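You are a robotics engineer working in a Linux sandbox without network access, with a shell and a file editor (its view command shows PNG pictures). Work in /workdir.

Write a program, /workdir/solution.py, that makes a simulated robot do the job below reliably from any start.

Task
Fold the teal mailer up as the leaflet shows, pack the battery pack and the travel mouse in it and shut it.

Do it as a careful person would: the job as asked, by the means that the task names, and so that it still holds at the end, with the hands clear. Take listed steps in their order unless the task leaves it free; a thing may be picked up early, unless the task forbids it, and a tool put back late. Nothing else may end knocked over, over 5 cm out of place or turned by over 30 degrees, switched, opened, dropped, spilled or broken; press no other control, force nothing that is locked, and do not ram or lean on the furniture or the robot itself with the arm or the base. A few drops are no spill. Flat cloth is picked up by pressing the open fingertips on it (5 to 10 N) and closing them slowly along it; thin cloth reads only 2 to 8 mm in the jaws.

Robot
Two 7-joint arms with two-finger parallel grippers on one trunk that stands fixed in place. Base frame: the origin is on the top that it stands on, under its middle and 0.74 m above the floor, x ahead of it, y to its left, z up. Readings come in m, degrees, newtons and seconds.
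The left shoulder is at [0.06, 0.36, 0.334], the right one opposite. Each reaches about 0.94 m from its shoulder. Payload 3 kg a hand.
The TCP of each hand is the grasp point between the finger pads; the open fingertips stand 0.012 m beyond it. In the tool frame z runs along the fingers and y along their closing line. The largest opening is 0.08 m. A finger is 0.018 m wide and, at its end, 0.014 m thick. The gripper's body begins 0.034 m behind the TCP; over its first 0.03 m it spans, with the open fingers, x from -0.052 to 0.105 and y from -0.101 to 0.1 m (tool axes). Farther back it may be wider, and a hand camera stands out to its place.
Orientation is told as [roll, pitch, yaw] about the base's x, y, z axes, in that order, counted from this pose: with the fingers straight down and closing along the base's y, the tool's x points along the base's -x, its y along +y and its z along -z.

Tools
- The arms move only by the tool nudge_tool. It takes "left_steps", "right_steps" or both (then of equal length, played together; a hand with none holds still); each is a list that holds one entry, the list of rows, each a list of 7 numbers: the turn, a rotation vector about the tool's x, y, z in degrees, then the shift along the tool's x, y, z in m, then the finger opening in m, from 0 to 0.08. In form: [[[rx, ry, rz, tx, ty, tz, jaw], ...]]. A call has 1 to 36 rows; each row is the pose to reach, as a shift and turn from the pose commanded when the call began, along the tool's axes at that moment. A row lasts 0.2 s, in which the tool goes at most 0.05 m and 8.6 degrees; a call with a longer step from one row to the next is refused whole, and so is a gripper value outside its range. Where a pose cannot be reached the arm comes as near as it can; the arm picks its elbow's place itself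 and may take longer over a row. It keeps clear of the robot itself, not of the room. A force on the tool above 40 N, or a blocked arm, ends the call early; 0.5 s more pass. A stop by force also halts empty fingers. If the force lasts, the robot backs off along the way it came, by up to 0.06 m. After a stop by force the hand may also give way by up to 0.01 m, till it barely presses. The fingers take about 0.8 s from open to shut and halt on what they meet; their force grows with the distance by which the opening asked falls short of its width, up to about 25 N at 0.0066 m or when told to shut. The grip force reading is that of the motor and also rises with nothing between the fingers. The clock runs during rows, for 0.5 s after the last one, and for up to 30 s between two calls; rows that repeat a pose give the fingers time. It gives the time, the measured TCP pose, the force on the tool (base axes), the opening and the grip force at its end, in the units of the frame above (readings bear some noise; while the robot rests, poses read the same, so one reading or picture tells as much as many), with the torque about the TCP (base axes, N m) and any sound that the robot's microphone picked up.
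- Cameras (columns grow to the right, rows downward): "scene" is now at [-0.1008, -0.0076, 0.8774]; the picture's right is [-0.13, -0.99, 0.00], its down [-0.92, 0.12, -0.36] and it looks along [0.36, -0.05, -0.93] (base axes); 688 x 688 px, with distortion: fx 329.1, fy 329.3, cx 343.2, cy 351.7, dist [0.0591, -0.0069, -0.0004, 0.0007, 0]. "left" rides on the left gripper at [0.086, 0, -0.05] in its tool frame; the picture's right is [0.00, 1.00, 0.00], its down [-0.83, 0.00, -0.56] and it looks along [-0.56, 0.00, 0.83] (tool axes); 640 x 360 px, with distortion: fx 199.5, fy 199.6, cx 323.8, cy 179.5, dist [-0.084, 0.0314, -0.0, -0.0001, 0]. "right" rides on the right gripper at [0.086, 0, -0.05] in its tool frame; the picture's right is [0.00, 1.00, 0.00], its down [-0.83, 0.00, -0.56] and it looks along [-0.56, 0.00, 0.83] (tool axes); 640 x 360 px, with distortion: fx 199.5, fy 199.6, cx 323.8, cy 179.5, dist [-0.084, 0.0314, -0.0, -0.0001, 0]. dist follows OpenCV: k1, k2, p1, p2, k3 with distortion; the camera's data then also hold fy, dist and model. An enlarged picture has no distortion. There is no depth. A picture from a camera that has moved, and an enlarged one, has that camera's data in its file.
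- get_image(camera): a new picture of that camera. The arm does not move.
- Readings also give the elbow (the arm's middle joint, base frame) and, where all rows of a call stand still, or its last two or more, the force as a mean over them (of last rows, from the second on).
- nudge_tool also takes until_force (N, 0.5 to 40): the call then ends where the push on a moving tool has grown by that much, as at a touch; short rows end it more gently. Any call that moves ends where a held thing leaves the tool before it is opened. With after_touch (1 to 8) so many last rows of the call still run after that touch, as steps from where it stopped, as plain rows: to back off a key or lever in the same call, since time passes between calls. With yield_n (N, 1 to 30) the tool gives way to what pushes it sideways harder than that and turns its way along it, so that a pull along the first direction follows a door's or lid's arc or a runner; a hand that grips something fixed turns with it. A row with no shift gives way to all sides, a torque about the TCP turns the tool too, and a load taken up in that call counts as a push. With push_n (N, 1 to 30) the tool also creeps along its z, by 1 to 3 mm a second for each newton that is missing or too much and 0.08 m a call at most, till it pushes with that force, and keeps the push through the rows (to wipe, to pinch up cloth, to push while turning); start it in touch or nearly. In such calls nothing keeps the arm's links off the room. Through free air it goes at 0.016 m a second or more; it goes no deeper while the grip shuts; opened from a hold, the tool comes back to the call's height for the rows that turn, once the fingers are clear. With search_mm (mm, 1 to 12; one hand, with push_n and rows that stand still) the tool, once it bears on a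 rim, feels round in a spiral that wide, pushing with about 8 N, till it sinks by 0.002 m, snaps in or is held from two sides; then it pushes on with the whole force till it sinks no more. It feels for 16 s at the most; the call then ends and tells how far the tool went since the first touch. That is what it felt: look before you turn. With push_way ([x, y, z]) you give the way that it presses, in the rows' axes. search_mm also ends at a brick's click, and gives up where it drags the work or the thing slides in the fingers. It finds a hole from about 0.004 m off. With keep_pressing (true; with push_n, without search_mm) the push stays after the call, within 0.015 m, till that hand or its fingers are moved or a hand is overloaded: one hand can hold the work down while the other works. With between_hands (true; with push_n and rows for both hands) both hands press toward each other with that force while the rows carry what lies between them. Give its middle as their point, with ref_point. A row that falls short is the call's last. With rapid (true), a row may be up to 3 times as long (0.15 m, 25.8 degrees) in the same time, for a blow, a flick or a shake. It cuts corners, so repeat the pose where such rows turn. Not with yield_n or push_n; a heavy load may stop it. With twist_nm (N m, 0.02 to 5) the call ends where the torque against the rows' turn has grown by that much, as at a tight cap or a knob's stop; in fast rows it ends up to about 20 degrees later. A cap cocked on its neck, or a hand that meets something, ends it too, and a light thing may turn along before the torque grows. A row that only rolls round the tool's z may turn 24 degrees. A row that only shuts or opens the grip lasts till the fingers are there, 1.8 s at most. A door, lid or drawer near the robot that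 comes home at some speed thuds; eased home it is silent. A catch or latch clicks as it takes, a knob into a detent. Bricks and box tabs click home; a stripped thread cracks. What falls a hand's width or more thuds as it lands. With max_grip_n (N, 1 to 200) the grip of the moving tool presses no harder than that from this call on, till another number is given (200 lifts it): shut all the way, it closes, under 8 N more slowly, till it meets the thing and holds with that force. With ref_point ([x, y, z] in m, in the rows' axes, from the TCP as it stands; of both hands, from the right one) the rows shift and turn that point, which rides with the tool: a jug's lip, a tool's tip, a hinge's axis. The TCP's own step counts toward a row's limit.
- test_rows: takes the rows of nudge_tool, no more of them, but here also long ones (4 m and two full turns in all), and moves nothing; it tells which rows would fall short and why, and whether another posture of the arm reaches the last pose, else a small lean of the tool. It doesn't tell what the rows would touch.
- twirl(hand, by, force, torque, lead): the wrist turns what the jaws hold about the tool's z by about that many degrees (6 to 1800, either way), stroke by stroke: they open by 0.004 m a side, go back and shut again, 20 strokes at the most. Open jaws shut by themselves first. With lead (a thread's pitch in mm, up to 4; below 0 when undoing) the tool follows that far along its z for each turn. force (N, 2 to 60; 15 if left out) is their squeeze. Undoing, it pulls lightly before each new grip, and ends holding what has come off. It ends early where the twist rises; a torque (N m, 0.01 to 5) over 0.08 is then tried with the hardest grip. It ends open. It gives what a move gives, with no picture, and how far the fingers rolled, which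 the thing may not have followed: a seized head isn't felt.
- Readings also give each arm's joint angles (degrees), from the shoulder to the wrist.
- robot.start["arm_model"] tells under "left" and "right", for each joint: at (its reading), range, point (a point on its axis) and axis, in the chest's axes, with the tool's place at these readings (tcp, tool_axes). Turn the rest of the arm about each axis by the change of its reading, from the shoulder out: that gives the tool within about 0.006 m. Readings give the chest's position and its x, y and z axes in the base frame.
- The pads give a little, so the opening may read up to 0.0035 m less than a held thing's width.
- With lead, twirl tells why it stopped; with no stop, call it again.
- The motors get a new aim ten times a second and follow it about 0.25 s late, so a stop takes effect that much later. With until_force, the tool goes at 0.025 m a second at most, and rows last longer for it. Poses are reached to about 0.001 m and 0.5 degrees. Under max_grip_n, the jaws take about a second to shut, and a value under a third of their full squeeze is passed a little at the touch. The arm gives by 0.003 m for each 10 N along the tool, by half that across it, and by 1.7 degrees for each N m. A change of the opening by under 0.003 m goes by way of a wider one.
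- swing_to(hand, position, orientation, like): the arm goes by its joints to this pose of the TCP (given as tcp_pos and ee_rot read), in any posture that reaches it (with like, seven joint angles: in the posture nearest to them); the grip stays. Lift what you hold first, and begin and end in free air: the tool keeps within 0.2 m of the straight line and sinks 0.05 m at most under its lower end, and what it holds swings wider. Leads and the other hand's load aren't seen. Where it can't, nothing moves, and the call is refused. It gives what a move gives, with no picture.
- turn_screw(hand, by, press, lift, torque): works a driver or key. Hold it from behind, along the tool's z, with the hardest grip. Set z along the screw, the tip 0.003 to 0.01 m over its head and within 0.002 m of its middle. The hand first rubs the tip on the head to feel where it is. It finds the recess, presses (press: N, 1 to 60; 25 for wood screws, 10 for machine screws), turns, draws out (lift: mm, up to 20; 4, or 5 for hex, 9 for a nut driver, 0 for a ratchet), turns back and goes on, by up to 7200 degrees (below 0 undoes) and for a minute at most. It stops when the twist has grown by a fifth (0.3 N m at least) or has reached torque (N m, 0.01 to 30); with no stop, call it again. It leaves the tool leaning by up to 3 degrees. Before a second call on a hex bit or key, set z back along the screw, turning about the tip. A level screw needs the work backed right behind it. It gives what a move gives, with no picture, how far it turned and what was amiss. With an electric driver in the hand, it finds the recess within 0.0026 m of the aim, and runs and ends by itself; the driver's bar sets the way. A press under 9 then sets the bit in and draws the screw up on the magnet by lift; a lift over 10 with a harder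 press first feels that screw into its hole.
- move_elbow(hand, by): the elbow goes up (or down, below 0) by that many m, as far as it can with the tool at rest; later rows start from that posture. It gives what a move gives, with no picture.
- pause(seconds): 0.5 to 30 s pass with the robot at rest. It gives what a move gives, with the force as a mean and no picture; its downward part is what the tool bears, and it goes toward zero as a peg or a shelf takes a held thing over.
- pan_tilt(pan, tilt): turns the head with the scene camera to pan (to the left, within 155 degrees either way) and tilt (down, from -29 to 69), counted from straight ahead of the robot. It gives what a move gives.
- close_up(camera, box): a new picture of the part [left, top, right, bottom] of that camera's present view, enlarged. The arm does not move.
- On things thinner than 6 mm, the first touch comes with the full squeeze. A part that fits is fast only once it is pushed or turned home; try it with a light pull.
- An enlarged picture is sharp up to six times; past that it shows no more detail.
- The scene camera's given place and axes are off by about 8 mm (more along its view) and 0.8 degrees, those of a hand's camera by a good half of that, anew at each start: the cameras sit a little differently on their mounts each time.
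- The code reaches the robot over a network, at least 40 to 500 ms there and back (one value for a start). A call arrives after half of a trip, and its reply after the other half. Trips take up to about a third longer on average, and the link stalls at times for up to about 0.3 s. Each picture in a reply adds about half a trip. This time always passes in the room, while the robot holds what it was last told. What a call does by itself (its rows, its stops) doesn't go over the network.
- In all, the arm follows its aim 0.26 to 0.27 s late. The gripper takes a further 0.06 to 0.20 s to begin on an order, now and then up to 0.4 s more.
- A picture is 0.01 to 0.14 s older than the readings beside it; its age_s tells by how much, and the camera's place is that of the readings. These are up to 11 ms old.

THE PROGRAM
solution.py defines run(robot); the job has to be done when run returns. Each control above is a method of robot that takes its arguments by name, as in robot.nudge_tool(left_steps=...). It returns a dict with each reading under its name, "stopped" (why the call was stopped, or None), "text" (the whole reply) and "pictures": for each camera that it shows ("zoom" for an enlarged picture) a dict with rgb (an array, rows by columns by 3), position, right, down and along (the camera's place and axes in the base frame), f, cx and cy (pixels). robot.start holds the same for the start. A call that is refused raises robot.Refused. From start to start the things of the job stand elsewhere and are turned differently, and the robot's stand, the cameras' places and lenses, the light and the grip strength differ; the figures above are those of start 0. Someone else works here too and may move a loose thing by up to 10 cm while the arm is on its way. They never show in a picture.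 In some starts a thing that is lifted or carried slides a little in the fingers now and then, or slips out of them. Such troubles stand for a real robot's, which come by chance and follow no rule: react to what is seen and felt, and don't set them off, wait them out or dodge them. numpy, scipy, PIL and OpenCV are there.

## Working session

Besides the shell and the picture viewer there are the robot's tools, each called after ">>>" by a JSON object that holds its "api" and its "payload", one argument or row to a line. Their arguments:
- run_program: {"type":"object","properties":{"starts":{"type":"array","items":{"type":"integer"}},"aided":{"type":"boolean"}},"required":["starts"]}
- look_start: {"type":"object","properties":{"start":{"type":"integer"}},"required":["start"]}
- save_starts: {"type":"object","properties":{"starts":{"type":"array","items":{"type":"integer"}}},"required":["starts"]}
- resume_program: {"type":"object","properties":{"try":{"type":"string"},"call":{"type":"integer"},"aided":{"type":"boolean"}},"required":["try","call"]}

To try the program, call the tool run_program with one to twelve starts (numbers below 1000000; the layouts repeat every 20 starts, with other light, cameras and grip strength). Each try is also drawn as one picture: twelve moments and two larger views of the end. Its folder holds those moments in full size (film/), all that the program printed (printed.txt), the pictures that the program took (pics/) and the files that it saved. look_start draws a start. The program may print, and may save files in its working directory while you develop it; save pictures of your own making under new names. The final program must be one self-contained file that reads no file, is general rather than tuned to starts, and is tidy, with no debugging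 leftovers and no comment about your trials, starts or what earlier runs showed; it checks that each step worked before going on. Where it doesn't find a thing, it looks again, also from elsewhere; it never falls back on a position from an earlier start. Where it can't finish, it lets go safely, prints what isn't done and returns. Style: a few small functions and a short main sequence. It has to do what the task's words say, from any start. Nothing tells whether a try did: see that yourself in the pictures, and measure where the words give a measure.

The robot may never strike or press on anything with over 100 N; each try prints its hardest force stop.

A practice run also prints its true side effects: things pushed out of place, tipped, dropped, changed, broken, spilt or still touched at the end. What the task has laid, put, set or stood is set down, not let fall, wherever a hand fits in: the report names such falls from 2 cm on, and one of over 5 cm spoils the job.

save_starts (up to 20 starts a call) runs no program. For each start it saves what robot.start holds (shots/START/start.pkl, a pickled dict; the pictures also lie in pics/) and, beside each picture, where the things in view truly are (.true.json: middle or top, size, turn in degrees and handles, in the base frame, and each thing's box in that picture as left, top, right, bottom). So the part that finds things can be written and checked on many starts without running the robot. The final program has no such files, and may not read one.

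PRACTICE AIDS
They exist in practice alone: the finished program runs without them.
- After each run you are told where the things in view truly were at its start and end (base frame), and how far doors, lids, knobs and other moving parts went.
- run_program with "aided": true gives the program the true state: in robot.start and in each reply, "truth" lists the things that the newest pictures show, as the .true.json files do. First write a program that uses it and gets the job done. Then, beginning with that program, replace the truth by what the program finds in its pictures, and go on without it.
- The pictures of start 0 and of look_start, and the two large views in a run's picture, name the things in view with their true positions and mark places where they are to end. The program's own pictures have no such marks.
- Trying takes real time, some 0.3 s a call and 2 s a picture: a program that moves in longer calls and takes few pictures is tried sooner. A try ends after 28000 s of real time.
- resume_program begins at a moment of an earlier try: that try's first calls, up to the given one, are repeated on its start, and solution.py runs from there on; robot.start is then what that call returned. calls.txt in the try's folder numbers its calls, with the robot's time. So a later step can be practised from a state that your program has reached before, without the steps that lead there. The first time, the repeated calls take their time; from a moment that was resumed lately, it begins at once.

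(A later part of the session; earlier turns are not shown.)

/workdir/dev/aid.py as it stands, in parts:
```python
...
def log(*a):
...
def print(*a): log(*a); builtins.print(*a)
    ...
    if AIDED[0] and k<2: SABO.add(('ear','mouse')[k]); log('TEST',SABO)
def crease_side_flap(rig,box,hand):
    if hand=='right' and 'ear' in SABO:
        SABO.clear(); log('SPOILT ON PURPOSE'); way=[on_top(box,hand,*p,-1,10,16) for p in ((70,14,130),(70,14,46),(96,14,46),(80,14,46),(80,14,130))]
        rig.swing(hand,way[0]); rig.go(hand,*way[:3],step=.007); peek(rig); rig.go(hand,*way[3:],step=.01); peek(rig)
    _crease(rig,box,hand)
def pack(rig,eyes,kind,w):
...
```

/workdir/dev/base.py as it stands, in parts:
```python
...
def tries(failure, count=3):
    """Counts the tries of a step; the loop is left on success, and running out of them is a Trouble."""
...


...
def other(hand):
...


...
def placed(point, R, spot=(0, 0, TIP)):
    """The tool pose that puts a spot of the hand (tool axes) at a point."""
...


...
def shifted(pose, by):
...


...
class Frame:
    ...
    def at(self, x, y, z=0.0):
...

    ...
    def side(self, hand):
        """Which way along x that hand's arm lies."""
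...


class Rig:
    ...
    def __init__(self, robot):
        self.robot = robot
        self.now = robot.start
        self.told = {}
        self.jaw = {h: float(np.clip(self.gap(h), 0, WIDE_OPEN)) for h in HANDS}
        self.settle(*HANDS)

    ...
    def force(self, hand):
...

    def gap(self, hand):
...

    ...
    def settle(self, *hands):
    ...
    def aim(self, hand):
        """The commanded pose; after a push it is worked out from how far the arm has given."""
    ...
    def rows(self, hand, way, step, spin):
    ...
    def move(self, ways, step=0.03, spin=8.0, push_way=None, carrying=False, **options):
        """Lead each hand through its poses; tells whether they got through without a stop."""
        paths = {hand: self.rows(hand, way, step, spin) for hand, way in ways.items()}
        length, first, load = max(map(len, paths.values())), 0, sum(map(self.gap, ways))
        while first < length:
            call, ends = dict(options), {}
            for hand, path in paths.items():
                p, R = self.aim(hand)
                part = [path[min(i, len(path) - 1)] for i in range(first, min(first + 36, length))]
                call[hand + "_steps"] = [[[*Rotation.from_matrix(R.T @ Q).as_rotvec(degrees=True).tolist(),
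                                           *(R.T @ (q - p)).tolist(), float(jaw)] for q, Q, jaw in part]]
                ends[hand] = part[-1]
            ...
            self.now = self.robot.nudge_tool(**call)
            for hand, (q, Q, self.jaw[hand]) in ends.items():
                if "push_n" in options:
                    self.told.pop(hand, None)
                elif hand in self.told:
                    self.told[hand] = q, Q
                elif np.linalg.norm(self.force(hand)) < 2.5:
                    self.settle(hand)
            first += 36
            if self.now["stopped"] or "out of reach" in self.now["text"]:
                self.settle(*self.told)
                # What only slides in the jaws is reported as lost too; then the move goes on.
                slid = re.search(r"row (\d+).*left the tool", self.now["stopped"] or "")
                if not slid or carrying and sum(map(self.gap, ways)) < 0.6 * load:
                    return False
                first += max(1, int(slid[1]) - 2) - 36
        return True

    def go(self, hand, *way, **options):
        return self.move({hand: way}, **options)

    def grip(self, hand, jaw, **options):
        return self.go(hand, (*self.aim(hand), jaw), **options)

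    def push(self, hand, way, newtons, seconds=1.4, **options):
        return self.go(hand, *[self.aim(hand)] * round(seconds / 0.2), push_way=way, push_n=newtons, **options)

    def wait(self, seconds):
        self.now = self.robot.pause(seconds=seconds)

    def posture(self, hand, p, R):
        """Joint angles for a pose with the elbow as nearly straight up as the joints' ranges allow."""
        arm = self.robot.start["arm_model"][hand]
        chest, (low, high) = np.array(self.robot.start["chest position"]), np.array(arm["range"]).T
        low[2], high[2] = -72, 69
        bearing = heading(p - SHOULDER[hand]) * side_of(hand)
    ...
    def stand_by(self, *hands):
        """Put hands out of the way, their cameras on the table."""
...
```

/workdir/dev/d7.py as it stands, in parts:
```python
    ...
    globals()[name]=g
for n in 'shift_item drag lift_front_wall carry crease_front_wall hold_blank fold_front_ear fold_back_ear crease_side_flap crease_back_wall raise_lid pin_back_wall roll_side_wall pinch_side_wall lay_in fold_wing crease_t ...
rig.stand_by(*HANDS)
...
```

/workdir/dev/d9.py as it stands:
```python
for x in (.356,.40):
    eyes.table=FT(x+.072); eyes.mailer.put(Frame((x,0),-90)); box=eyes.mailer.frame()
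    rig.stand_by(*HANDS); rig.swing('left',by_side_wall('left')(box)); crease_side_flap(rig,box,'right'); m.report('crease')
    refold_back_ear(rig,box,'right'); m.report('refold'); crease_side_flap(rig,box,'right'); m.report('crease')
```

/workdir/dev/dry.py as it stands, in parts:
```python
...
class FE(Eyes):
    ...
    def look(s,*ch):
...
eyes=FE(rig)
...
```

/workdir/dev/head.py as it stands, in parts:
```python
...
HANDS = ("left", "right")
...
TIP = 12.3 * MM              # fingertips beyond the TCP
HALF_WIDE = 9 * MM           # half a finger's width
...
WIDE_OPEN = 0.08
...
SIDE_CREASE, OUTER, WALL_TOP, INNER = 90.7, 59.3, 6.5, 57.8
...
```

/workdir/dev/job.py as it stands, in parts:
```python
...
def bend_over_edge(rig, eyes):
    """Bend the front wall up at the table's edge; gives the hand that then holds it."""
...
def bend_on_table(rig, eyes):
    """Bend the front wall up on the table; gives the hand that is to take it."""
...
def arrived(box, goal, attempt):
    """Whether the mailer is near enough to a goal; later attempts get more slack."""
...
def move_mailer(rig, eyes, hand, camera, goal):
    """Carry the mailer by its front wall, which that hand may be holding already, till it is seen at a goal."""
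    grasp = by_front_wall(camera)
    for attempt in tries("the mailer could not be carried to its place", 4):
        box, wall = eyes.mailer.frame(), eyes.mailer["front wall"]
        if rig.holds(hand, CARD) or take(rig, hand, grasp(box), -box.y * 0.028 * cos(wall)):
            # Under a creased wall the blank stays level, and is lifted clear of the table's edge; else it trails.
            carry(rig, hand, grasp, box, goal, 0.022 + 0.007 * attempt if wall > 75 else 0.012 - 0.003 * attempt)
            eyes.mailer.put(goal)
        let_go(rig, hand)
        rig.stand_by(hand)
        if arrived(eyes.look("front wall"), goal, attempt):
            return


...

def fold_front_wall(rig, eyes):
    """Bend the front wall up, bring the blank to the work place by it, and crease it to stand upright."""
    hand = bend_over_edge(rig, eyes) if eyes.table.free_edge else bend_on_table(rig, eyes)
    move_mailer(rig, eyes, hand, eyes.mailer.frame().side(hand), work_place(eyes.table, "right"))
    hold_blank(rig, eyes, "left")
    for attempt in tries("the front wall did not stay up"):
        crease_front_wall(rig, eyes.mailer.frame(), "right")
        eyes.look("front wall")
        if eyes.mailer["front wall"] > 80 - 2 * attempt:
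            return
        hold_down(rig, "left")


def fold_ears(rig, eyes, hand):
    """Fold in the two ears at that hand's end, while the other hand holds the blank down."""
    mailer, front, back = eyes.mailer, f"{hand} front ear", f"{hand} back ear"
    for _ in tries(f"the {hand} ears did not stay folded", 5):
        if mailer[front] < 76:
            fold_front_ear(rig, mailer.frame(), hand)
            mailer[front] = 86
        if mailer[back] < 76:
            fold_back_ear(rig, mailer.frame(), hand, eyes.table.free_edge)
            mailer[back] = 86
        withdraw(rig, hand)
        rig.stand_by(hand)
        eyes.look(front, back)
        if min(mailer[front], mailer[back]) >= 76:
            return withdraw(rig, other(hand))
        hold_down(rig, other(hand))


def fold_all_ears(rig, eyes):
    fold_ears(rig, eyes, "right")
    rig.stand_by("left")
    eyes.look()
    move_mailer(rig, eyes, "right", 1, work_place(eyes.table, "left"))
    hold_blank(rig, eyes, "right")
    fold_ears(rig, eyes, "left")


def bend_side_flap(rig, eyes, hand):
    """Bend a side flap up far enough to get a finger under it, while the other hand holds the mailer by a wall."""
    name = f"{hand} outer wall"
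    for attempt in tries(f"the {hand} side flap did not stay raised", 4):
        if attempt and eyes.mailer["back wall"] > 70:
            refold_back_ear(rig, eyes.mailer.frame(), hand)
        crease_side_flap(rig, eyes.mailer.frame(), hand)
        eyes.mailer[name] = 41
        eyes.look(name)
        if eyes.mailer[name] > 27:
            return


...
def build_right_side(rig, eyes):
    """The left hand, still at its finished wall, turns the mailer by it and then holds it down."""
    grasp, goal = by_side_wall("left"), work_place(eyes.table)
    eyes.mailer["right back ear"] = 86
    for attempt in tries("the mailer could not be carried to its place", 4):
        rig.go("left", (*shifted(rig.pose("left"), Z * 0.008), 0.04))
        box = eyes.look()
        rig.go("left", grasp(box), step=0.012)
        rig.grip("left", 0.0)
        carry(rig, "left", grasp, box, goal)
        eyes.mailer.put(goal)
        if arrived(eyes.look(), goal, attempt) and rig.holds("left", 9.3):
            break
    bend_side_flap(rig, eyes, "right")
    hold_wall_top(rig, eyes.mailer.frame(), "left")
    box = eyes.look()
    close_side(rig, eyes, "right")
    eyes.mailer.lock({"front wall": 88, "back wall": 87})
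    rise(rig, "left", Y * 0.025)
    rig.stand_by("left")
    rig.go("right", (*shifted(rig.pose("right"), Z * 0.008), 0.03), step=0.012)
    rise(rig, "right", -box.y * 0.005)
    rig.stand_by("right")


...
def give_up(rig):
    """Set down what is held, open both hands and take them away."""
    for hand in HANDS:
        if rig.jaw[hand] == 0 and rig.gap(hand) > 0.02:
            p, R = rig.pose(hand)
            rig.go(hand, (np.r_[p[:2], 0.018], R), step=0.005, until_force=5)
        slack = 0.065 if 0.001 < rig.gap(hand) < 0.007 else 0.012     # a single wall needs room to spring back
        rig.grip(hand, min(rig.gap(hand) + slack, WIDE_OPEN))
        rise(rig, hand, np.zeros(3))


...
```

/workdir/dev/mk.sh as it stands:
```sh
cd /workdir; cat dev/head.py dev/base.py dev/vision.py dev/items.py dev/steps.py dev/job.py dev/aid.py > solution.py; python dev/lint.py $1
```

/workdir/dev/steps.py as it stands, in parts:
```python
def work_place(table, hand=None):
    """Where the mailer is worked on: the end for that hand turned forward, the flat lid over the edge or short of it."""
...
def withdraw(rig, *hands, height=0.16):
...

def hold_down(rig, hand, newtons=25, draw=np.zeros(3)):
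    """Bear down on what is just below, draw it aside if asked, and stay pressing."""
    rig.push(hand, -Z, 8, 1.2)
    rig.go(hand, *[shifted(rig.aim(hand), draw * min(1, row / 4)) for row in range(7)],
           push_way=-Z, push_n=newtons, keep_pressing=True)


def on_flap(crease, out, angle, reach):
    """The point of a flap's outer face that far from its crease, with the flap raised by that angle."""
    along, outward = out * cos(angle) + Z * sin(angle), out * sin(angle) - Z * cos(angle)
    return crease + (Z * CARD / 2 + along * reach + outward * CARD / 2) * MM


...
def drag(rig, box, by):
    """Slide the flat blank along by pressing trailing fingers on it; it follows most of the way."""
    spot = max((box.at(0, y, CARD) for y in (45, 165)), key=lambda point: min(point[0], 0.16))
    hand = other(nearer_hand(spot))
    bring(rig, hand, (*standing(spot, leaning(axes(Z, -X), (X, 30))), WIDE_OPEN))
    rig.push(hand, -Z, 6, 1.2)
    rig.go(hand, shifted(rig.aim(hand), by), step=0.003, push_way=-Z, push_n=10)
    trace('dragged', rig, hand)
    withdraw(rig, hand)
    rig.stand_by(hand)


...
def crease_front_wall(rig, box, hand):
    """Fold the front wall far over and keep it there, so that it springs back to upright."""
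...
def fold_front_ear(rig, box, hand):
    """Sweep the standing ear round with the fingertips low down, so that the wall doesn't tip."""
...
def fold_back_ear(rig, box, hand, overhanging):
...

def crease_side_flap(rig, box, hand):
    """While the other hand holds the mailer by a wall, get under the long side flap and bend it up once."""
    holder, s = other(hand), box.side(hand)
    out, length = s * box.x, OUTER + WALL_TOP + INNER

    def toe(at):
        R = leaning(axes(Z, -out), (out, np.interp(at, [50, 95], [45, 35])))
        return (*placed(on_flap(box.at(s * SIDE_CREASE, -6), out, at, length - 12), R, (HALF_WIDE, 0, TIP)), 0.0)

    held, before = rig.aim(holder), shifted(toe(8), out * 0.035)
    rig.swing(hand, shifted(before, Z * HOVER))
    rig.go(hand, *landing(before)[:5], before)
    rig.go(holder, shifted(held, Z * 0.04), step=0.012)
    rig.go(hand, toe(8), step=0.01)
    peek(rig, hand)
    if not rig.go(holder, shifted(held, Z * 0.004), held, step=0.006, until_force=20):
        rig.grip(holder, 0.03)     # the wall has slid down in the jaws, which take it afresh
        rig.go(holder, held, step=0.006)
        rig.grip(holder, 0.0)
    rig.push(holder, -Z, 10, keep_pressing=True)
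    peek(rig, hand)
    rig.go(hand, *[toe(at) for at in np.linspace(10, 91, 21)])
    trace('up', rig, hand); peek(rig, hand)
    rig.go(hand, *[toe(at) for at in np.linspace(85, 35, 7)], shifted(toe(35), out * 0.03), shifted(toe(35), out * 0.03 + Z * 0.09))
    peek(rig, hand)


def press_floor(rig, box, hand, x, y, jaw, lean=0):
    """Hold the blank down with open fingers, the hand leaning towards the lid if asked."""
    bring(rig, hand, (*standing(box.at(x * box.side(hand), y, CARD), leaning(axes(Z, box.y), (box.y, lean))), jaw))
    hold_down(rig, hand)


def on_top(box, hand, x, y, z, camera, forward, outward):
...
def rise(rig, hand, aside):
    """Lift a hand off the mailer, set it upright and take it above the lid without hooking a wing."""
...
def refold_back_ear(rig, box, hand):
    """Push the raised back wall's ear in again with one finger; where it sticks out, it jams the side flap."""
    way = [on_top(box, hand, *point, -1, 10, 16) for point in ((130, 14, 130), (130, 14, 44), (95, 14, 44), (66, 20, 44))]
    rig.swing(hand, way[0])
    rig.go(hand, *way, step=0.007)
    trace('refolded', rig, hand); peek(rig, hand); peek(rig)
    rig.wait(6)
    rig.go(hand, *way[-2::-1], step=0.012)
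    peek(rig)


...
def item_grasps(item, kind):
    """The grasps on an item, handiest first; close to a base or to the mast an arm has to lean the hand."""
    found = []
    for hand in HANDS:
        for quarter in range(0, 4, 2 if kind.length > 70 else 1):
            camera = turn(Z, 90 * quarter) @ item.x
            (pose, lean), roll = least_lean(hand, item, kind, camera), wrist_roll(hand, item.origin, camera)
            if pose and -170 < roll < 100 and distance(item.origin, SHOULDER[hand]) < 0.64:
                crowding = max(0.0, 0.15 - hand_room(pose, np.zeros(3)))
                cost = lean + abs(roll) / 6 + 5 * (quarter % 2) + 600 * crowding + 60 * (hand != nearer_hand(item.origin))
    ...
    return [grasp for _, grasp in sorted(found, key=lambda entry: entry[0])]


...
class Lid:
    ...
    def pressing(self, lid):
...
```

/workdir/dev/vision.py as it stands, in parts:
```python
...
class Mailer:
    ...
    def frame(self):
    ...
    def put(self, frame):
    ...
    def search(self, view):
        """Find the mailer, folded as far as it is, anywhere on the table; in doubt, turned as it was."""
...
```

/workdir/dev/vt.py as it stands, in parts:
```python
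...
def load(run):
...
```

```bash
cd /workdir && cp dev/aid.py dev/aid_sabo.py && cat > /tmp/e.py <<'EOF'
import sys,re; sys.path.insert(0,'dev'); from ed import F
with F('base') as f:
    f.sub('''        self.told = {}
        self.jaw =''','''        self.told = {}
        self.holder = None     # the hand that is to keep the blank down till it is moved
        self.jaw =''')
    f.sub('''        paths = {hand: self.rows(hand, way, step, spin) for hand, way in ways.items()}
''','''        self.keep_holding(ways)
        paths = {hand: self.rows(hand, way, step, spin) for hand, way in ways.items()}
''')
    f.sub('''            first += 36
            if self.now["stopped"] or "out of reach" in self.now["text"]:
                self.settle(*self.told)
                # What only slides in the jaws is reported as lost too; then the move goes on.
                slid = re.search(r"row (\\d+).*left the tool", self.now["stopped"] or "")
                if not slid or carrying and sum(map(self.gap, ways)) < 0.6 * load:
                    return False
                first += max(1, int(slid[1]) - 2) - 36
        return True
''','''            if self.now["stopped"] or "out of reach" in self.now["text"]:
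                self.settle(*self.told)
                row = self.harmless_stop()
                if not row or carrying and sum(map(self.gap, ways)) < 0.6 * load:
                    return False
                first += max(1, row - 2)
                rest = {hand: path[min(first, len(path) - 1):] for hand, path in paths.items()}
                return first >= length or self.move(rest, step, spin, push_way, carrying, **options)
            first += 36
        return True

    def harmless_stop(self):
        """The row in which a move was stopped, if only by a slip in the jaws or by a jolt to the holder."""
        cause = rf"(left the tool|\\({self.holder} hand\\): the force(?!.*other arm))"
        found = re.search(rf"row (\\d+) .*{cause}", self.now["stopped"] or "")
        return found and int(found[1])

    def keep_holding(self, moving):
        """A stop by force ends the holder's push; it is taken up again before the other hand goes on."""
        holder, self.holder = self.holder, None
        if holder and holder not in moving:
            for _ in range(3):
                if self.force(holder)[2] < 12:
                    self.hold_down(holder)
            self.holder = holder
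''')
    f.sub('''    def wait(self, seconds):''','''    def hold_down(self, hand, newtons=25, draw=np.zeros(3)):
        """Bear down on what is just below, draw it aside if asked, and stay pressing."""
        self.push(hand, -Z, 8, 1.2)
        self.go(hand, *[shifted(self.aim(hand), draw * min(1, row / 4)) for row in range(7)],
                push_way=-Z, push_n=newtons, keep_pressing=True)

    def wait(self, seconds):''')
s=open('dev/steps.py').read()
a=s.index('def hold_down'); b=s.index('def on_flap'); s=s[:a]+s[b:]
s=re.sub(r'\bhold_down\(rig, ','rig.hold_down(',s); open('dev/steps.py','w').write(s)
with F('steps') as f:
    f.sub('''(box.y, lean))), jaw))
    rig.hold_down(hand)
''','''(box.y, lean))), jaw))
    rig.hold_down(hand)
    rig.holder = hand
''')
    f.sub('def crease_side_flap(rig, box, hand):','def crease_side_flap(rig, box, hand, overlap):')
    f.sub('''        return (*placed(on_flap(box.at(s * SIDE_CREASE, -6), out, at, length - 12), R, (HALF_WIDE, 0, TIP)), 0.0)''',
'''        reach = length - np.interp(at, [8, 25], [12, overlap])
        return (*placed(on_flap(box.at(s * SIDE_CREASE, -6), out, at, reach), R, (HALF_WIDE, 0, TIP)), 0.0)''')
    f.sub('(95, 14, 44), (66, 20, 44))]','(95, 14, 44), (74, 18, 44))]')
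    f.sub('''    rig.wait(6)
    rig.go(hand, *way[-2::-1], step=0.012)''','''    rig.wait(4)
    rig.go(hand, *way[-2::-1], step=0.012)''')
with F('job') as f:
    f.sub('0.022 + 0.007 * attempt if wall','0.029 + 0.005 * attempt if wall')
    f.put('hold_blank','''def set_up(rig, eyes, hand, carrier, camera):
    """Bring the blank to the work place for one hand; the other holds it down by a side flap or, near its base, by the lid."""
    move_mailer(rig, eyes, carrier, camera, work_place(eyes.table, hand))
    press_floor(rig, eyes.mailer.frame(), other(hand), *((146, 34) if eyes.table.free_edge else (70, 172)), WIDE_OPEN)


def keep_set_up(rig, eyes, hand):
    """Set the blank up anew if it isn't at the work place for that hand."""
    if not arrived(eyes.mailer.frame(), work_place(eyes.table, hand), 3):
        withdraw(rig, rig.holder)
        rig.stand_by(*HANDS)
        eyes.look()
        set_up(rig, eyes, hand, "right", 1)
''')
    f.put('fold_front_wall','''def fold_front_wall(rig, eyes):
    """Bend the front wall up, bring the blank to the work place by it, and crease it to stand upright."""
    hand = bend_over_edge(rig, eyes) if eyes.table.free_edge else bend_on_table(rig, eyes)
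    set_up(rig, eyes, "right", hand, eyes.mailer.frame().side(hand))
    for attempt in tries("the front wall did not stay up"):
        keep_set_up(rig, eyes, "right")
        crease_front_wall(rig, eyes.mailer.frame(), "right")
        eyes.look("front wall")
        if eyes.mailer["front wall"] > 80 - 2 * attempt:
            return
''')
    f.put('fold_ears','''def fold_ears(rig, eyes, hand):
    """Fold in the two ears at that hand's end, while the other hand holds the blank down."""
    mailer, front, back = eyes.mailer, f"{hand} front ear", f"{hand} back ear"
    for _ in tries(f"the {hand} ears did not stay folded", 5):
        keep_set_up(rig, eyes, hand)
        if mailer[front] < 76:
            fold_front_ear(rig, mailer.frame(), hand)
            mailer[front] = 86
        if mailer[back] < 76:
            fold_back_ear(rig, mailer.frame(), hand, eyes.table.free_edge)
            mailer[back] = 86
        withdraw(rig, hand)
        rig.stand_by(hand)
        eyes.look(front, back)
        if min(mailer[front], mailer[back]) >= 76:
            return
''')
    f.put('fold_all_ears','''def fold_all_ears(rig, eyes):
    fold_ears(rig, eyes, "right")
    fold_ears(rig, eyes, "left")
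    withdraw(rig, rig.holder)
''')
    f.sub('''        if attempt and eyes.mailer["back wall"] > 70:
            refold_back_ear(rig, eyes.mailer.frame(), hand)
        crease_side_flap(rig, eyes.mailer.frame(), hand)
''','''        crease_side_flap(rig, eyes.mailer.frame(), hand, (12, 22, 28, 32)[attempt])
''')
    f.sub('''            break
    bend_side_flap(rig, eyes, "right")''','''            break
    if eyes.mailer["right back ear"] < 76:
        refold_back_ear(rig, eyes.mailer.frame(), "right")
        eyes.mailer["right back ear"] = 86
    bend_side_flap(rig, eyes, "right")''')
    f.sub('''    for hand in HANDS:
        if rig.jaw[hand] == 0 and rig.gap(hand) > 0.02:''','''    rig.holder = None
    for hand in HANDS:
        if rig.jaw[hand] == 0 and rig.gap(hand) > 0.02:''')
    f.sub("        rise(rig, hand, np.zeros(3))\n","        withdraw(rig, hand)\n")
EOF
python /tmp/e.py && sed -i 's/def crease_side_flap(rig,box,hand):/def crease_side_flap(rig,box,hand,o):/; s/    _crease(rig,box,hand)/    _crease(rig,box,hand,o)/' dev/aid_sabo.py && cp dev/aid0.py dev/aid.py && sh dev/mk.sh; grep -n "hold_down\|hold_blank\|crease_side_flap" dev/d5.py dev/d7.py dev/dry.py; cat dev/dry.py | head -70; cat dev/d5.py
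```

```text
lint ok 1875 lines
dev/d7.py:21:for n in 'shift_item drag lift_front_wall carry crease_front_wall hold_blank fold_front_ear fold_back_ear crease_side_flap crease_back_wall raise_lid pin_back_wall roll_side_wall pinch_side_wall lay_in fold_wing crease_tuck shut_lid'.split(): wrapf(n)
import sys; sys.path.insert(0,'/workdir/dev')
from mock import Mock
exec(''.join(open('/workdir/dev/%s.py'%f).read() for f in ('head','base','vision','items','steps','job')))
def trace(*a,**k): pass
peek=note=trace
m=Mock(); rig=Rig(m); Rig.holds=lambda s,h,t: s.jaw[h]==0 and s.pose(h)[0][2]<.235
class FT:
    free_edge=True
    def __init__(s,e): s.edge=e
    def margin(s,p): return min(s.edge-p[0],.54-p[1],p[1]+.66)
class FE(Eyes):
    def view(s,c): return None
    def look(s,*ch):
        if 'front wall' in ch and s.mailer['front wall']>50: s.mailer['front wall']=88
        return s.mailer.frame()
    def find(s,k): return ITEMS[k]
    def is_packed(s,k): return k in PACKED
ITEMS={}; PACKED=set(); CUR=[None]
def spot_item(v,k,t,p=0): CUR[0]=k; return 1,ITEMS[k]
_si,_li,_dr=shift_item,lay_in,drag
def shift_item(rig,item,g,goal):
    _si(rig,item,g,goal); b=SHOULDER[g.hand]; ITEMS[CUR[0]]=Frame(goal,item.yaw+heading(goal-b)-heading(item.origin-b)); print('  shift',CUR[0].name,g.hand,g.lean,goal.round(3))
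def lay_in(rig,box,g,k): _li(rig,box,g,k); PACKED.add(k)
def drag(rig,box,by): _dr(rig,box,by); eyes.mailer.put(Frame(box.origin+by*.75,box.yaw))
_ss=seat_tabs
def seat_tabs(*a):
    try: _ss(*a)
    except Trouble: pass
eyes=FE(rig)
exec(open(sys.argv[1]).read())
eyes.table=FT(.428); eyes.mailer.put(Frame((.213,-.109),78)); ITEMS.update({BATTERY:Frame((.313,.149),-175),MOUSE:Frame((.255,-.48),186)})
rig.stand_by(*HANDS)
for name,stage in STAGES[1:]:
    stage(rig,eyes); m.report(name[:10])
give_up(rig)
```

```bash
cd /workdir && cat > /tmp/hf.py <<'EOF'
import glob,re,pickle,numpy as np
for d in sorted(glob.glob('runs/085*')):
    L=open(d+'/log.txt').read().split('\n'); out=[]
    on=False
    for i,l in enumerate(L):
        if l.startswith('== the front'): on=True
        if l.startswith('ear3'): break
        p=re.match(r'\s+(p\d+)',l)
        if on and p and L[i-1].split()[0] in('folded','peg','levered','lifted','back','lid'):
            r=pickle.load(open(f'{d}/{p[1]}.pkl','rb'))['reply']; h='left' if L[i-1].split()[2]=='r' else 'right'
            out.append('%s:%.0f'%(L[i-1][:3],r[h+'_contact_force'][2]))
    print(d[-9:],' '.join(out))
EOF
python /tmp/hf.py
```

```text
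_start100 fol:27 peg:26 lev:25 peg:22 lev:24 lid:24
_start101 fol:25 peg:26 lev:25 peg:28 lev:24 lid:24
_start104 fol:0 peg:0 lev:1 peg:2 lev:2 peg:1 lev:2 peg:4 lev:4 peg:6
_start109 fol:25 peg:26 lev:25 peg:24 lev:26 lid:24
_start110 fol:23 peg:26 lev:27 peg:26 lev:27 lid:24
_start111 fol:26 peg:25 lev:25 peg:24 lev:23 lid:23
_start114 lif:24 lev:24 fol:24 lif:23 lev:24 fol:26 fol:28 peg:26 lif:25 lev:24 peg:24 lif:24 lev:24 lif:26 lev:26 bac:24 lid:24
_start116 fol:26 peg:26 lev:25 peg:24 lev:24 lid:25
_start119 fol:25 peg:25 lev:25 peg:22 lev:26 lid:26
5_start86 lif:24 lev:24 fol:24 fol:26 peg:26 lif:26 lev:26 peg:24 lif:24 lev:23 bac:25 lid:25
5_start88 fol:27 peg:26 lev:24 peg:25 lev:25 lid:23
5_start95 fol:23 peg:27 lev:26 peg:25 lev:23 lid:25
```

```bash
cd /workdir && sed -i 's/crease_front_wall hold_blank/crease_front_wall press_floor/' dev/d7.py && sed -i "s/crease_side_flap(rig,box,'right')/crease_side_flap(rig,box,'right',32)/g" dev/d9.py && grep -q "Rig.force" dev/dry.py || sed -i 's/^m=Mock(); rig=Rig(m);/_kh=Rig.keep_holding\ndef kh(s,mv):\n    f=s.force; s.force=lambda h:np.array([0,0,25.]); _kh(s,mv); del s.force  # Rig.force\nRig.keep_holding=kh\nm=Mock(); rig=Rig(m);/' dev/dry.py; python dev/dry.py dev/d5.py 2>&1 | cut -c1-200 | tail -14; python dev/dry.py dev/d9.py 2>&1 | cut -c1-200 | tail; python dev/dry.py dev/d7.py 6 2>&1 | cut -c1-160 | tail -32
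python - <<'EOF'
import re
for holder in ('left',None):
  for s in ["stopped in row 25 (left hand): the force on the tool passed its limit at 40 N (the readings are from after the stop); the commanded","stopped in row 3 (right hand): the held thing left the tool; the","stopped in row 33 (left hand): the force on the tool passed its limit at 40 N (the readings are from after the stop) (hand on the other arm); the","stopped in row 3 (right hand): the force on the tool passed", None]:
    cause = rf"(left the tool|\({holder} hand\): the force(?!.*other arm))"
    found = re.search(rf"row (\d+) .*{cause}", s or ""); print(holder, found and int(found[1]))
EOF
```

```text
  shift battery pack left 0 [0.386 0.291 0.   ]
clearing t t  24 n11 | l err0 q4<169 q5 0..6 q6 -2..46 q7 -132..45 ey0.36 | r err0 q4<159 q5 -0..-0 q6 46..46 q7 -132..-132 ey0.36 gap1000
the front  t 140 n42 | l err0 q4<161 q5 0..45 q6 3..67 q7 -132..39 ey0.36 | r err0 q4<167 q5 -8..45 q6 -16..89 q7 -132..111 ey0.36 gap22
the ears   t 254 n83 | l err0 q4<168 q5 -45..3 q6 3..47 q7 -133..-6 ey0.40 | r err0 q4<168 q5 -45..8 q6 3..47 q7 -133..5 ey0.40 gap15
the back w t 414 n147 | l err0 q4<156 q5 -8..49 q6 8..89 q7 -124..35 ey0.36 | r err0 q4<168 q5 -86..0 q6 -2..68 q7 -133..7 ey0.45 gap6
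the right  t 528 n194 | l err0 q4<169 q5 -5..29 q6 4..50 q7 -132..43 ey0.41 | r err0 q4<170 q5 -26..99 q6 5..53 q7 -132..64 ey0.47 gap8
  shift travel mouse right 24 [ 0.364 -0.225  0.   ]
packing th t 593 n221 | l err0 q4<171 q5 -21..5 q6 -1..46 q7 -132..68 ey0.36 | r err0 q4<171 q5 -37..14 q6 -1..46 q7 -132..52 ey0.43 gap170
the left w t 637 n235 | l err0 q4<159 q5 0..104 q6 46..66 q7 -132..27 ey0.36 | r err0 q4<163 q5 -74..-0 q6 8..46 q7 -132..33 ey0.36 gap73
the tuck a t 698 n256 | l err0 q4<163 q5 -74..0 q6 8..46 q7 -132..33 ey0.36 | r err0 q4<169 q5 -0..163 q6 32..76 q7 -132..62 ey0.40 gap23
shutting t t 766 n275 | l err0 q4<161 q5 0..107 q6 46..78 q7 -132..7 ey0.36 | r err0 q4<159 q5 -36..19 q6 12..69 q7 -132..-1 ey0.36 gap41
crease     t  29 n11 | l err0 q4<159 q5 -0..0 q6 9..46 q7 -132..44 ey0.36 | r err0 q4<168 q5 -0..100 q6 27..47 q7 -132..34 ey0.36 gap61
refold     t  45 n15 | r err0 q4<165 q5 70..123 q6 3..8 q7 -81..-28 ey0.32 gap28
crease     t  65 n23 | l err0 q4<157 q5 -0..0 q6 9..16 q7 44..44 ey0.27 | r err0 q4<168 q5 75..100 q6 27..47 q7 4..34 ey0.36 gap56
crease     t  94 n34 | l err0 q4<159 q5 -0..0 q6 12..46 q7 -132..40 ey0.36 | r err0 q4<161 q5 -0..95 q6 28..47 q7 -132..37 ey0.36 gap61
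refold     t 110 n38 | r err0 q4<159 q5 62..108 q6 2..8 q7 -71..-25 ey0.32 gap28
crease     t 130 n46 | l err0 q4<151 q5 -0..0 q6 12..18 q7 40..40 ey0.27 | r err0 q4<161 q5 74..95 q6 28..47 q7 9..37 ey0.36 gap56
drag            leaflet 157 mast 166 t  71 n25 | l err0 q4<159 q5 0..39 q6 44..61 q7 -132..33 ey0.36 gap175
press_floor     leaflet 154 mast 189 t  80 n29 | l err0 q4<158 q5 35..52 q6 29..40 q7 -161..-144 ey0.30 gap1000
lift_front_wall leaflet 154 mast 22 t 119 n44 | l err0 q4<159 q5 0..49 q6 31..46 q7 -157..-132 ey0.36 | r err0 q4<166 q5 -33..-0 q6 -3..46 q7 -132..-85 ey0.36 g
carry           leaflet 188 mast 88 t 130 n49 | r err0 q4<167 q5 -2..-0 q6 6..12 q7 -62..-40 ey0.26 gap1000
press_floor     leaflet 107 mast 275 t 145 n56 | l err0 q4<165 q5 0..0 q6 1..20 q7 -114..-114 ey0.33 gap1000
crease_front_walleaflet 107 mast 93 t 182 n60 | r err0 q4<165 q5 -0..20 q6 -13..40 q7 13..30 ey0.36 gap127
fold_front_ear  leaflet 107 mast 155 t 199 n64 | r err0 q4<171 q5 -69..44 q6 8..40 q7 -105..54 ey0.39 gap67
fold_back_ear   leaflet 39 mast 232 t 230 n76 | r err0 q4<157 q5 -64..-39 q6 20..49 q7 -66..-39 ey0.43 gap18
carry           leaflet 188 mast 77 t 252 n85 | r err0 q4<162 q5 -0..10 q6 8..13 q7 -62..9 ey0.25 gap1000
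press_floor     leaflet 107 mast 275 t 267 n92 | r err0 q4<165 q5 -0..0 q6 1..20 q7 -114..-114 ey0.33 gap1000
fold_front_ear  leaflet 107 mast 155 t 284 n96 | l err0 q4<171 q5 -70..44 q6 8..40 q7 -105..55 ey0.39 gap67
fold_back_ear   leaflet 39 mast 232 t 315 n108 | l err0 q4<157 q5 -65..-39 q6 20..49 q7 -66..-39 ey0.43 gap18
crease_side_flapleaflet 44 mast 89 t 348 n122 | l err0 q4<154 q5 49..64 q6 40..61 q7 14..38 ey0.34 | r err0 q4<160 q5 -0..-0 q6 7..15 q7 13..13 ey0.25 gap36
carry           leaflet 137 mast 88 t 354 n124 | r err0 q4<159 q5 -1..-0 q6 10..21 q7 13..19 ey0.24 gap113
press_floor     leaflet 137 mast 82 t 369 n131 | r err0 q4<171 q5 -0..-0 q6 -4..19 q7 -71..-71 ey0.31 gap166
crease_back_wallleaflet 84 mast 83 t 384 n138 | l err0 q4<168 q5 -0..2 q6 -6..78 q7 1..4 ey0.32 gap75
raise_lid       leaflet 27 mast 83 t 400 n144 | l err0 q4<165 q5 3..45 q6 35..84 q7 -116..-72 ey0.41 gap77
pin_back_wall   leaflet 183 mast 69 t 420 n154 | l err0 q4<162 q5 37..53 q6 39..48 q7 -123..-108 ey0.41 | r err0 q4<170 q5 -80..-16 q6 11..17 q7 -59..-6 ey0.29 
roll_side_wall  leaflet 84 mast 90 t 437 n159 | l err0 q4<172 q5 -33..47 q6 2..42 q7 -66..30 ey0.36 gap6
pinch_side_wall leaflet 161 mast 64 t 450 n164 | l err0 q4<168 q5 -38..-28 q6 -0..1 q7 15..34 ey0.34 | r err0 q4<169 q5 -73..-0 q6 16..52 q7 -132..-14 ey0.47 ga
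carry           leaflet 129 mast 226 t 506 n188 | l err0 q4<170 q5 -24..-13 q6 4..14 q7 20..50 ey0.31 gap1000
crease_side_flapleaflet 52 mast 271 t 526 n196 | l err0 q4<151 q5 -14..-9 q6 13..18 q7 46..50 ey0.28 | r err0 q4<161 q5 71..94 q6 29..47 q7 9..42 ey0.36 gap72
roll_side_wall  leaflet 127 mast 253 t 551 n205 | r err0 q4<165 q5 -1..82 q6 12..27 q7 -55..42 ey0.36 gap8
pinch_side_wall leaflet 123 mast 255 t 558 n208 | r err0 q4<152 q5 -4..8 q6 3..13 q7 28..44 ey0.28 gap17
lay_in          leaflet 80 mast 247 t 637 n239 | r err0 q4<167 q5 -30..-0 q6 2..46 q7 -132..80 ey0.37 gap153
  shift battery pack right 20 [ 0.364 -0.225  0.   ]
shift_item      leaflet 111 mast 293 t 655 n248 | r err0 q4<169 q5 -0..22 q6 23..46 q7 -132..18 ey0.41 gap1000
lay_in          leaflet 102 mast 220 t 679 n257 | r err0 q4<166 q5 -5..21 q6 2..46 q7 -132..41 ey0.36 gap203
fold_wing       leaflet 25 mast 225 t 712 n267 | l err0 q4<149 q5 77..99 q6 55..67 q7 22..29 ey0.35 gap73
crease_tuck     leaflet 79 mast 225 t 749 n282 | r err0 q4<163 q5 64..158 q6 33..73 q7 -79..62 ey0.38 gap23
fold_wing       leaflet 25 mast 225 t 773 n288 | r err0 q4<149 q5 77..99 q6 55..67 q7 22..29 ey0.35 gap73
shut_lid        leaflet 80 mast 202 t 846 n309 | l err0 q4<153 q5 92..104 q6 75..78 q7 8..8 ey0.33 | r err0 q4<144 q5 -28..17 q6 12..71 q7 -58..-12 ey0.29 gap38
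left 25
left 3
left None
left None
left None
None None
None 3
None None
None None
None None
```

```bash
cd /workdir && cp solution.py dev/sol_086.py
```

```text
(no output)
```

>>> {"api": "run_program", "payload": {
  "starts": [120,121,122,123,124,125,126,127,128,129,130,131],
  "aided": false
}}

```text
start 120: the program ran to its end; ended at 857 s after 415 calls; force stops 0; side effects: none; picture: runs/086_start120/film.png
truly, at the start (base frame, m): teal mailer middle [0.306, -0.037, 0.002], turned 110.0 degrees; battery pack middle [0.272, 0.32, 0.008], turned -108.0 degrees; teal mailer inside top [0.302, -0.038, 0.003], turned 110.0 degrees; travel mouse middle [0.305, -0.38, 0.013], turned 96.0 degrees; teal mailer left inner wall middle [0.369, -0.212, 0.002], turned to 0.0 degrees (shut 90.0, open 0.0); teal mailer left wall top middle [0.358, -0.181, 0.002], turned to 0.0 degrees (shut 90.0, open 0.0); teal mailer left outer wall middle [0.347, -0.15, 0.002], turned to -0.0 degrees (shut 90.0, open 0.0); teal mailer left front ear middle [0.421, -0.114, 0.002], turned to -0.0 degrees (shut 90.0, open 0.0); teal mailer left back ear middle [0.267, -0.169, 0.002], turned to 0.0 degrees (shut 90.0, open 0.0); teal mailer left lid wing middle [0.184, -0.188, 0.002], turned to 0.0 degrees (shut 90.0, open 0.0); teal mailer front wall middle [0.384, -0.009, 0.002], turned to 0.0 degrees (shut 90.0, open 0.0); teal mailer back wall middle [0.227, -0.065, 0.002], turned to -0.0 degrees (shut 90.0, open 0.0); teal mailer right front ear middle [0.346, 0.095, 0.002], turned to -0.0 degrees (shut 90.0, open 0.0); teal mailer lid middle [0.15, -0.093, 0.002], turned to -0.0 degrees (shut 90.0, open 0.0)
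truly, at the end (base frame, m): teal mailer middle [0.397, -0.001, 0.002], turned -90.0 degrees; teal mailer right wall top middle [0.397, -0.089, 0.061], turned to 88.3 degrees (shut 90.0, open 0.0); teal mailer left wall top middle [0.397, 0.087, 0.061], turned to 89.5 degrees (shut 90.0, open 0.0); teal mailer right outer wall middle [0.397, -0.092, 0.031], turned to 89.5 degrees (shut 90.0, open 0.0); teal mailer left outer wall middle [0.397, 0.09, 0.031], turned to 89.5 degrees (shut 90.0, open 0.0); teal mailer right inner wall middle [0.397, -0.085, 0.032], turned to 91.0 degrees (shut 90.0, open 0.0); teal mailer left inner wall middle [0.397, 0.083, 0.032], turned to 89.8 degrees (shut 90.0, open 0.0); teal mailer right lid wing middle [0.398, -0.077, 0.037], turned to 97.9 degrees (shut 90.0, open 0.0); teal mailer left lid wing middle [0.398, 0.077, 0.037], turned to 93.9 degrees (shut 90.0, open 0.0); red trackball ball middle [0.153, -0.482, 0.024], turned 154.0 degrees; small white dish middle [0.153, -0.482, 0.01], turned 154.0 degrees; teal mailer lid middle [0.398, -0.001, 0.058], turned to 91.7 degrees (shut 90.0, open 0.0); teal mailer back wall middle [0.451, -0.001, 0.031], turned to 90.9 degrees (shut 90.0, open 0.0); teal mailer tuck flap middle [0.346, -0.001, 0.03], turned to 87.8 degrees (shut 90.0, open 0.0); teal mailer front wall middle [0.343, -0.001, 0.031], turned to 89.6 degrees (shut 90.0, open 0.0)
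truly, parts that move: teal mailer left inner wall turns from 90 (shut) to 0 (open) degrees: 0 at the start, 0 to 115.3 on the way, 89.8 at the end; teal mailer left wall top turns from 90 (shut) to 0 (open) degrees: 0 at the start, -0.2 to 98.6 on the way, 89.5 at the end; teal mailer left outer wall turns from 90 (shut) to 0 (open) degrees: -0 at the start, -0.2 to 90.4 on the way, 89.5 at the end; teal mailer left front ear turns from 90 (shut) to 0 (open) degrees: -0 at the start, -22.3 to 165.3 on the way, 89.5 at the end; teal mailer left back ear turns from 90 (shut) to 0 (open) degrees: 0 at the start, 0 to 165.6 on the way, 89.4 at the end; teal mailer left lid wing turns from 90 (shut) to 0 (open) degrees: 0 at the start, 0 to 167.8 on the way, 93.9 at the end; teal mailer front wall turns from 90 (shut) to 0 (open) degrees: 0 at the start, 0 to 146 on the way, 89.6 at the end; teal mailer back wall turns from 90 (shut) to 0 (open) degrees: -0 at the start, -0.3 to 92.6 on the way, 90.9 at the end
The mailer is folded, packed and shut.

start 121: the program ran to its end; ended at 878 s after 404 calls; force stops 2, the hardest at 40 N; side effects: none; picture: runs/086_start121/film.png
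truly, at the start (base frame, m): teal mailer middle [0.37, -0.121, 0.002], turned 101.0 degrees; battery pack middle [0.143, 0.017, 0.008], turned 26.0 degrees; teal mailer inside top [0.366, -0.122, 0.003], turned 101.0 degrees; travel mouse middle [0.305, -0.48, 0.013], turned 96.0 degrees; teal mailer front wall middle [0.452, -0.105, 0.002], turned to 0.0 degrees (shut 90.0, open 0.0); teal mailer right front ear middle [0.429, 0.004, 0.002], turned to -0.0 degrees (shut 90.0, open 0.0); teal mailer left front ear middle [0.473, -0.214, 0.002], turned to -0.0 degrees (shut 90.0, open 0.0); teal mailer right outer wall middle [0.347, -0.003, 0.002], turned to -0.0 degrees (shut 90.0, open 0.0); teal mailer right wall top middle [0.34, 0.029, 0.002], turned to 0.0 degrees (shut 90.0, open 0.0); teal mailer left outer wall middle [0.394, -0.239, 0.002], turned to -0.0 degrees (shut 90.0, open 0.0); teal mailer left inner wall middle [0.406, -0.303, 0.002], turned to 0.0 degrees (shut 90.0, open 0.0); teal mailer right inner wall middle [0.334, 0.061, 0.002], turned to 0.0 degrees (shut 90.0, open 0.0); teal mailer back wall middle [0.288, -0.137, 0.002], turned to -0.0 degrees (shut 90.0, open 0.0); teal mailer left wall top middle [0.4, -0.272, 0.002], turned to 0.0 degrees (shut 90.0, open 0.0); teal mailer right back ear middle [0.268, -0.028, 0.002], turned to 0.0 degrees (shut 90.0, open 0.0); teal mailer left back ear middle [0.311, -0.246, 0.002], turned to 0.0 degrees (shut 90.0, open 0.0)
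truly, at the end (base frame, m): teal mailer middle [0.396, 0.003, 0.002], turned -91.0 degrees; teal mailer left wall top middle [0.398, 0.09, 0.061], turned to 87.3 degrees (shut 90.0, open 0.0); teal mailer right wall top middle [0.395, -0.085, 0.061], turned to 88.1 degrees (shut 90.0, open 0.0); teal mailer left outer wall middle [0.398, 0.094, 0.031], turned to 89.5 degrees (shut 90.0, open 0.0); teal mailer right outer wall middle [0.395, -0.088, 0.031], turned to 89.5 degrees (shut 90.0, open 0.0); teal mailer left inner wall middle [0.397, 0.087, 0.032], turned to 92.0 degrees (shut 90.0, open 0.0); teal mailer left lid wing middle [0.398, 0.08, 0.037], turned to 94.6 degrees (shut 90.0, open 0.0); teal mailer right inner wall middle [0.395, -0.081, 0.032], turned to 91.2 degrees (shut 90.0, open 0.0); teal mailer right lid wing middle [0.396, -0.073, 0.037], turned to 98.9 degrees (shut 90.0, open 0.0); teal mailer lid middle [0.397, 0.003, 0.058], turned to 91.4 degrees (shut 90.0, open 0.0); teal mailer back wall middle [0.45, 0.002, 0.031], turned to 91.1 degrees (shut 90.0, open 0.0); teal mailer tuck flap middle [0.345, 0.003, 0.03], turned to 88.1 degrees (shut 90.0, open 0.0); teal mailer front wall middle [0.342, 0.003, 0.031], turned to 89.3 degrees (shut 90.0, open 0.0); red trackball ball middle [0.137, -0.592, 0.024], turned 148.0 degrees; small white dish middle [0.137, -0.592, 0.01], turned 148.0 degrees
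truly, parts that move: teal mailer front wall turns from 90 (shut) to 0 (open) degrees: 0 at the start, 0 to 145.9 on the way, 89.3 at the end; teal mailer right front ear turns from 90 (shut) to 0 (open) degrees: -0 at the start, -21.8 to 163.7 on the way, 89.5 at the end; teal mailer left front ear turns from 90 (shut) to 0 (open) degrees: -0 at the start, -21.8 to 165 on the way, 89.5 at the end; teal mailer right outer wall turns from 90 (shut) to 0 (open) degrees: -0 at the start, -0 to 90.7 on the way, 89.5 at the end; teal mailer right wall top turns from 90 (shut) to 0 (open) degrees: 0 at the start, -0.4 to 89.8 on the way, 88.1 at the end; teal mailer left outer wall turns from 90 (shut) to 0 (open) degrees: -0 at the start, -0 to 90.5 on the way, 89.5 at the end; teal mailer left inner wall turns from 90 (shut) to 0 (open) degrees: 0 at the start, 0 to 111.5 on the way, 92 at the end; teal mailer right inner wall turns from 90 (shut) to 0 (open) degrees: 0 at the start, 0 to 118 on the way, 91.2 at the end
The mailer is folded, packed and shut.

start 122: the program ran to its end; ended at 835 s after 402 calls; force stops 1, the hardest at 40 N; side effects: none; picture: runs/086_start122/film.png
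truly, at the start (base frame, m): teal mailer middle [0.335, -0.029, 0.002], turned 127.0 degrees; battery pack middle [0.412, 0.182, 0.008], turned -168.0 degrees; teal mailer inside top [0.332, -0.031, 0.003], turned 127.0 degrees; travel mouse middle [0.305, -0.38, 0.013], turned 96.0 degrees; teal mailer left inner wall middle [0.446, -0.177, 0.002], turned to 0.0 degrees (shut 90.0, open 0.0); teal mailer left wall top middle [0.427, -0.151, 0.002], turned to -0.0 degrees (shut 90.0, open 0.0); teal mailer front wall middle [0.401, 0.021, 0.002], turned to 0.0 degrees (shut 90.0, open 0.0); teal mailer right front ear middle [0.334, 0.109, 0.002], turned to -0.0 degrees (shut 90.0, open 0.0); teal mailer left outer wall middle [0.407, -0.125, 0.002], turned to -0.0 degrees (shut 90.0, open 0.0); teal mailer left front ear middle [0.467, -0.068, 0.002], turned to -0.0 degrees (shut 90.0, open 0.0); teal mailer left back ear middle [0.336, -0.167, 0.002], turned to 0.0 degrees (shut 90.0, open 0.0); teal mailer right outer wall middle [0.262, 0.067, 0.002], turned to -0.0 degrees (shut 90.0, open 0.0); teal mailer left lid wing middle [0.263, -0.209, 0.002], turned to 0.0 degrees (shut 90.0, open 0.0); teal mailer right wall top middle [0.243, 0.094, 0.002], turned to 0.0 degrees (shut 90.0, open 0.0); teal mailer right inner wall middle [0.223, 0.119, 0.002], turned to 0.0 degrees (shut 90.0, open 0.0)
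truly, at the end (base frame, m): teal mailer middle [0.399, 0.004, 0.002], turned -90.0 degrees; teal mailer left wall top middle [0.399, 0.091, 0.061], turned to 86.1 degrees (shut 90.0, open 0.0); teal mailer right wall top middle [0.4, -0.084, 0.061], turned to 87.2 degrees (shut 90.0, open 0.0); teal mailer left outer wall middle [0.399, 0.095, 0.031], turned to 89.5 degrees (shut 90.0, open 0.0); teal mailer left inner wall middle [0.399, 0.087, 0.032], turned to 93.2 degrees (shut 90.0, open 0.0); teal mailer right outer wall middle [0.4, -0.087, 0.031], turned to 89.5 degrees (shut 90.0, open 0.0); teal mailer left lid wing middle [0.4, 0.081, 0.037], turned to 94.5 degrees (shut 90.0, open 0.0); teal mailer right inner wall middle [0.4, -0.08, 0.032], turned to 92.1 degrees (shut 90.0, open 0.0); teal mailer right lid wing middle [0.401, -0.074, 0.037], turned to 95.1 degrees (shut 90.0, open 0.0); teal mailer lid middle [0.4, 0.004, 0.058], turned to 91.8 degrees (shut 90.0, open 0.0); teal mailer back wall middle [0.453, 0.004, 0.031], turned to 90.7 degrees (shut 90.0, open 0.0); teal mailer tuck flap middle [0.348, 0.003, 0.03], turned to 87.7 degrees (shut 90.0, open 0.0); teal mailer front wall middle [0.345, 0.003, 0.031], turned to 89.7 degrees (shut 90.0, open 0.0); red trackball ball middle [0.115, -0.509, 0.024], turned 157.0 degrees; small white dish middle [0.115, -0.509, 0.01], turned 157.0 degrees
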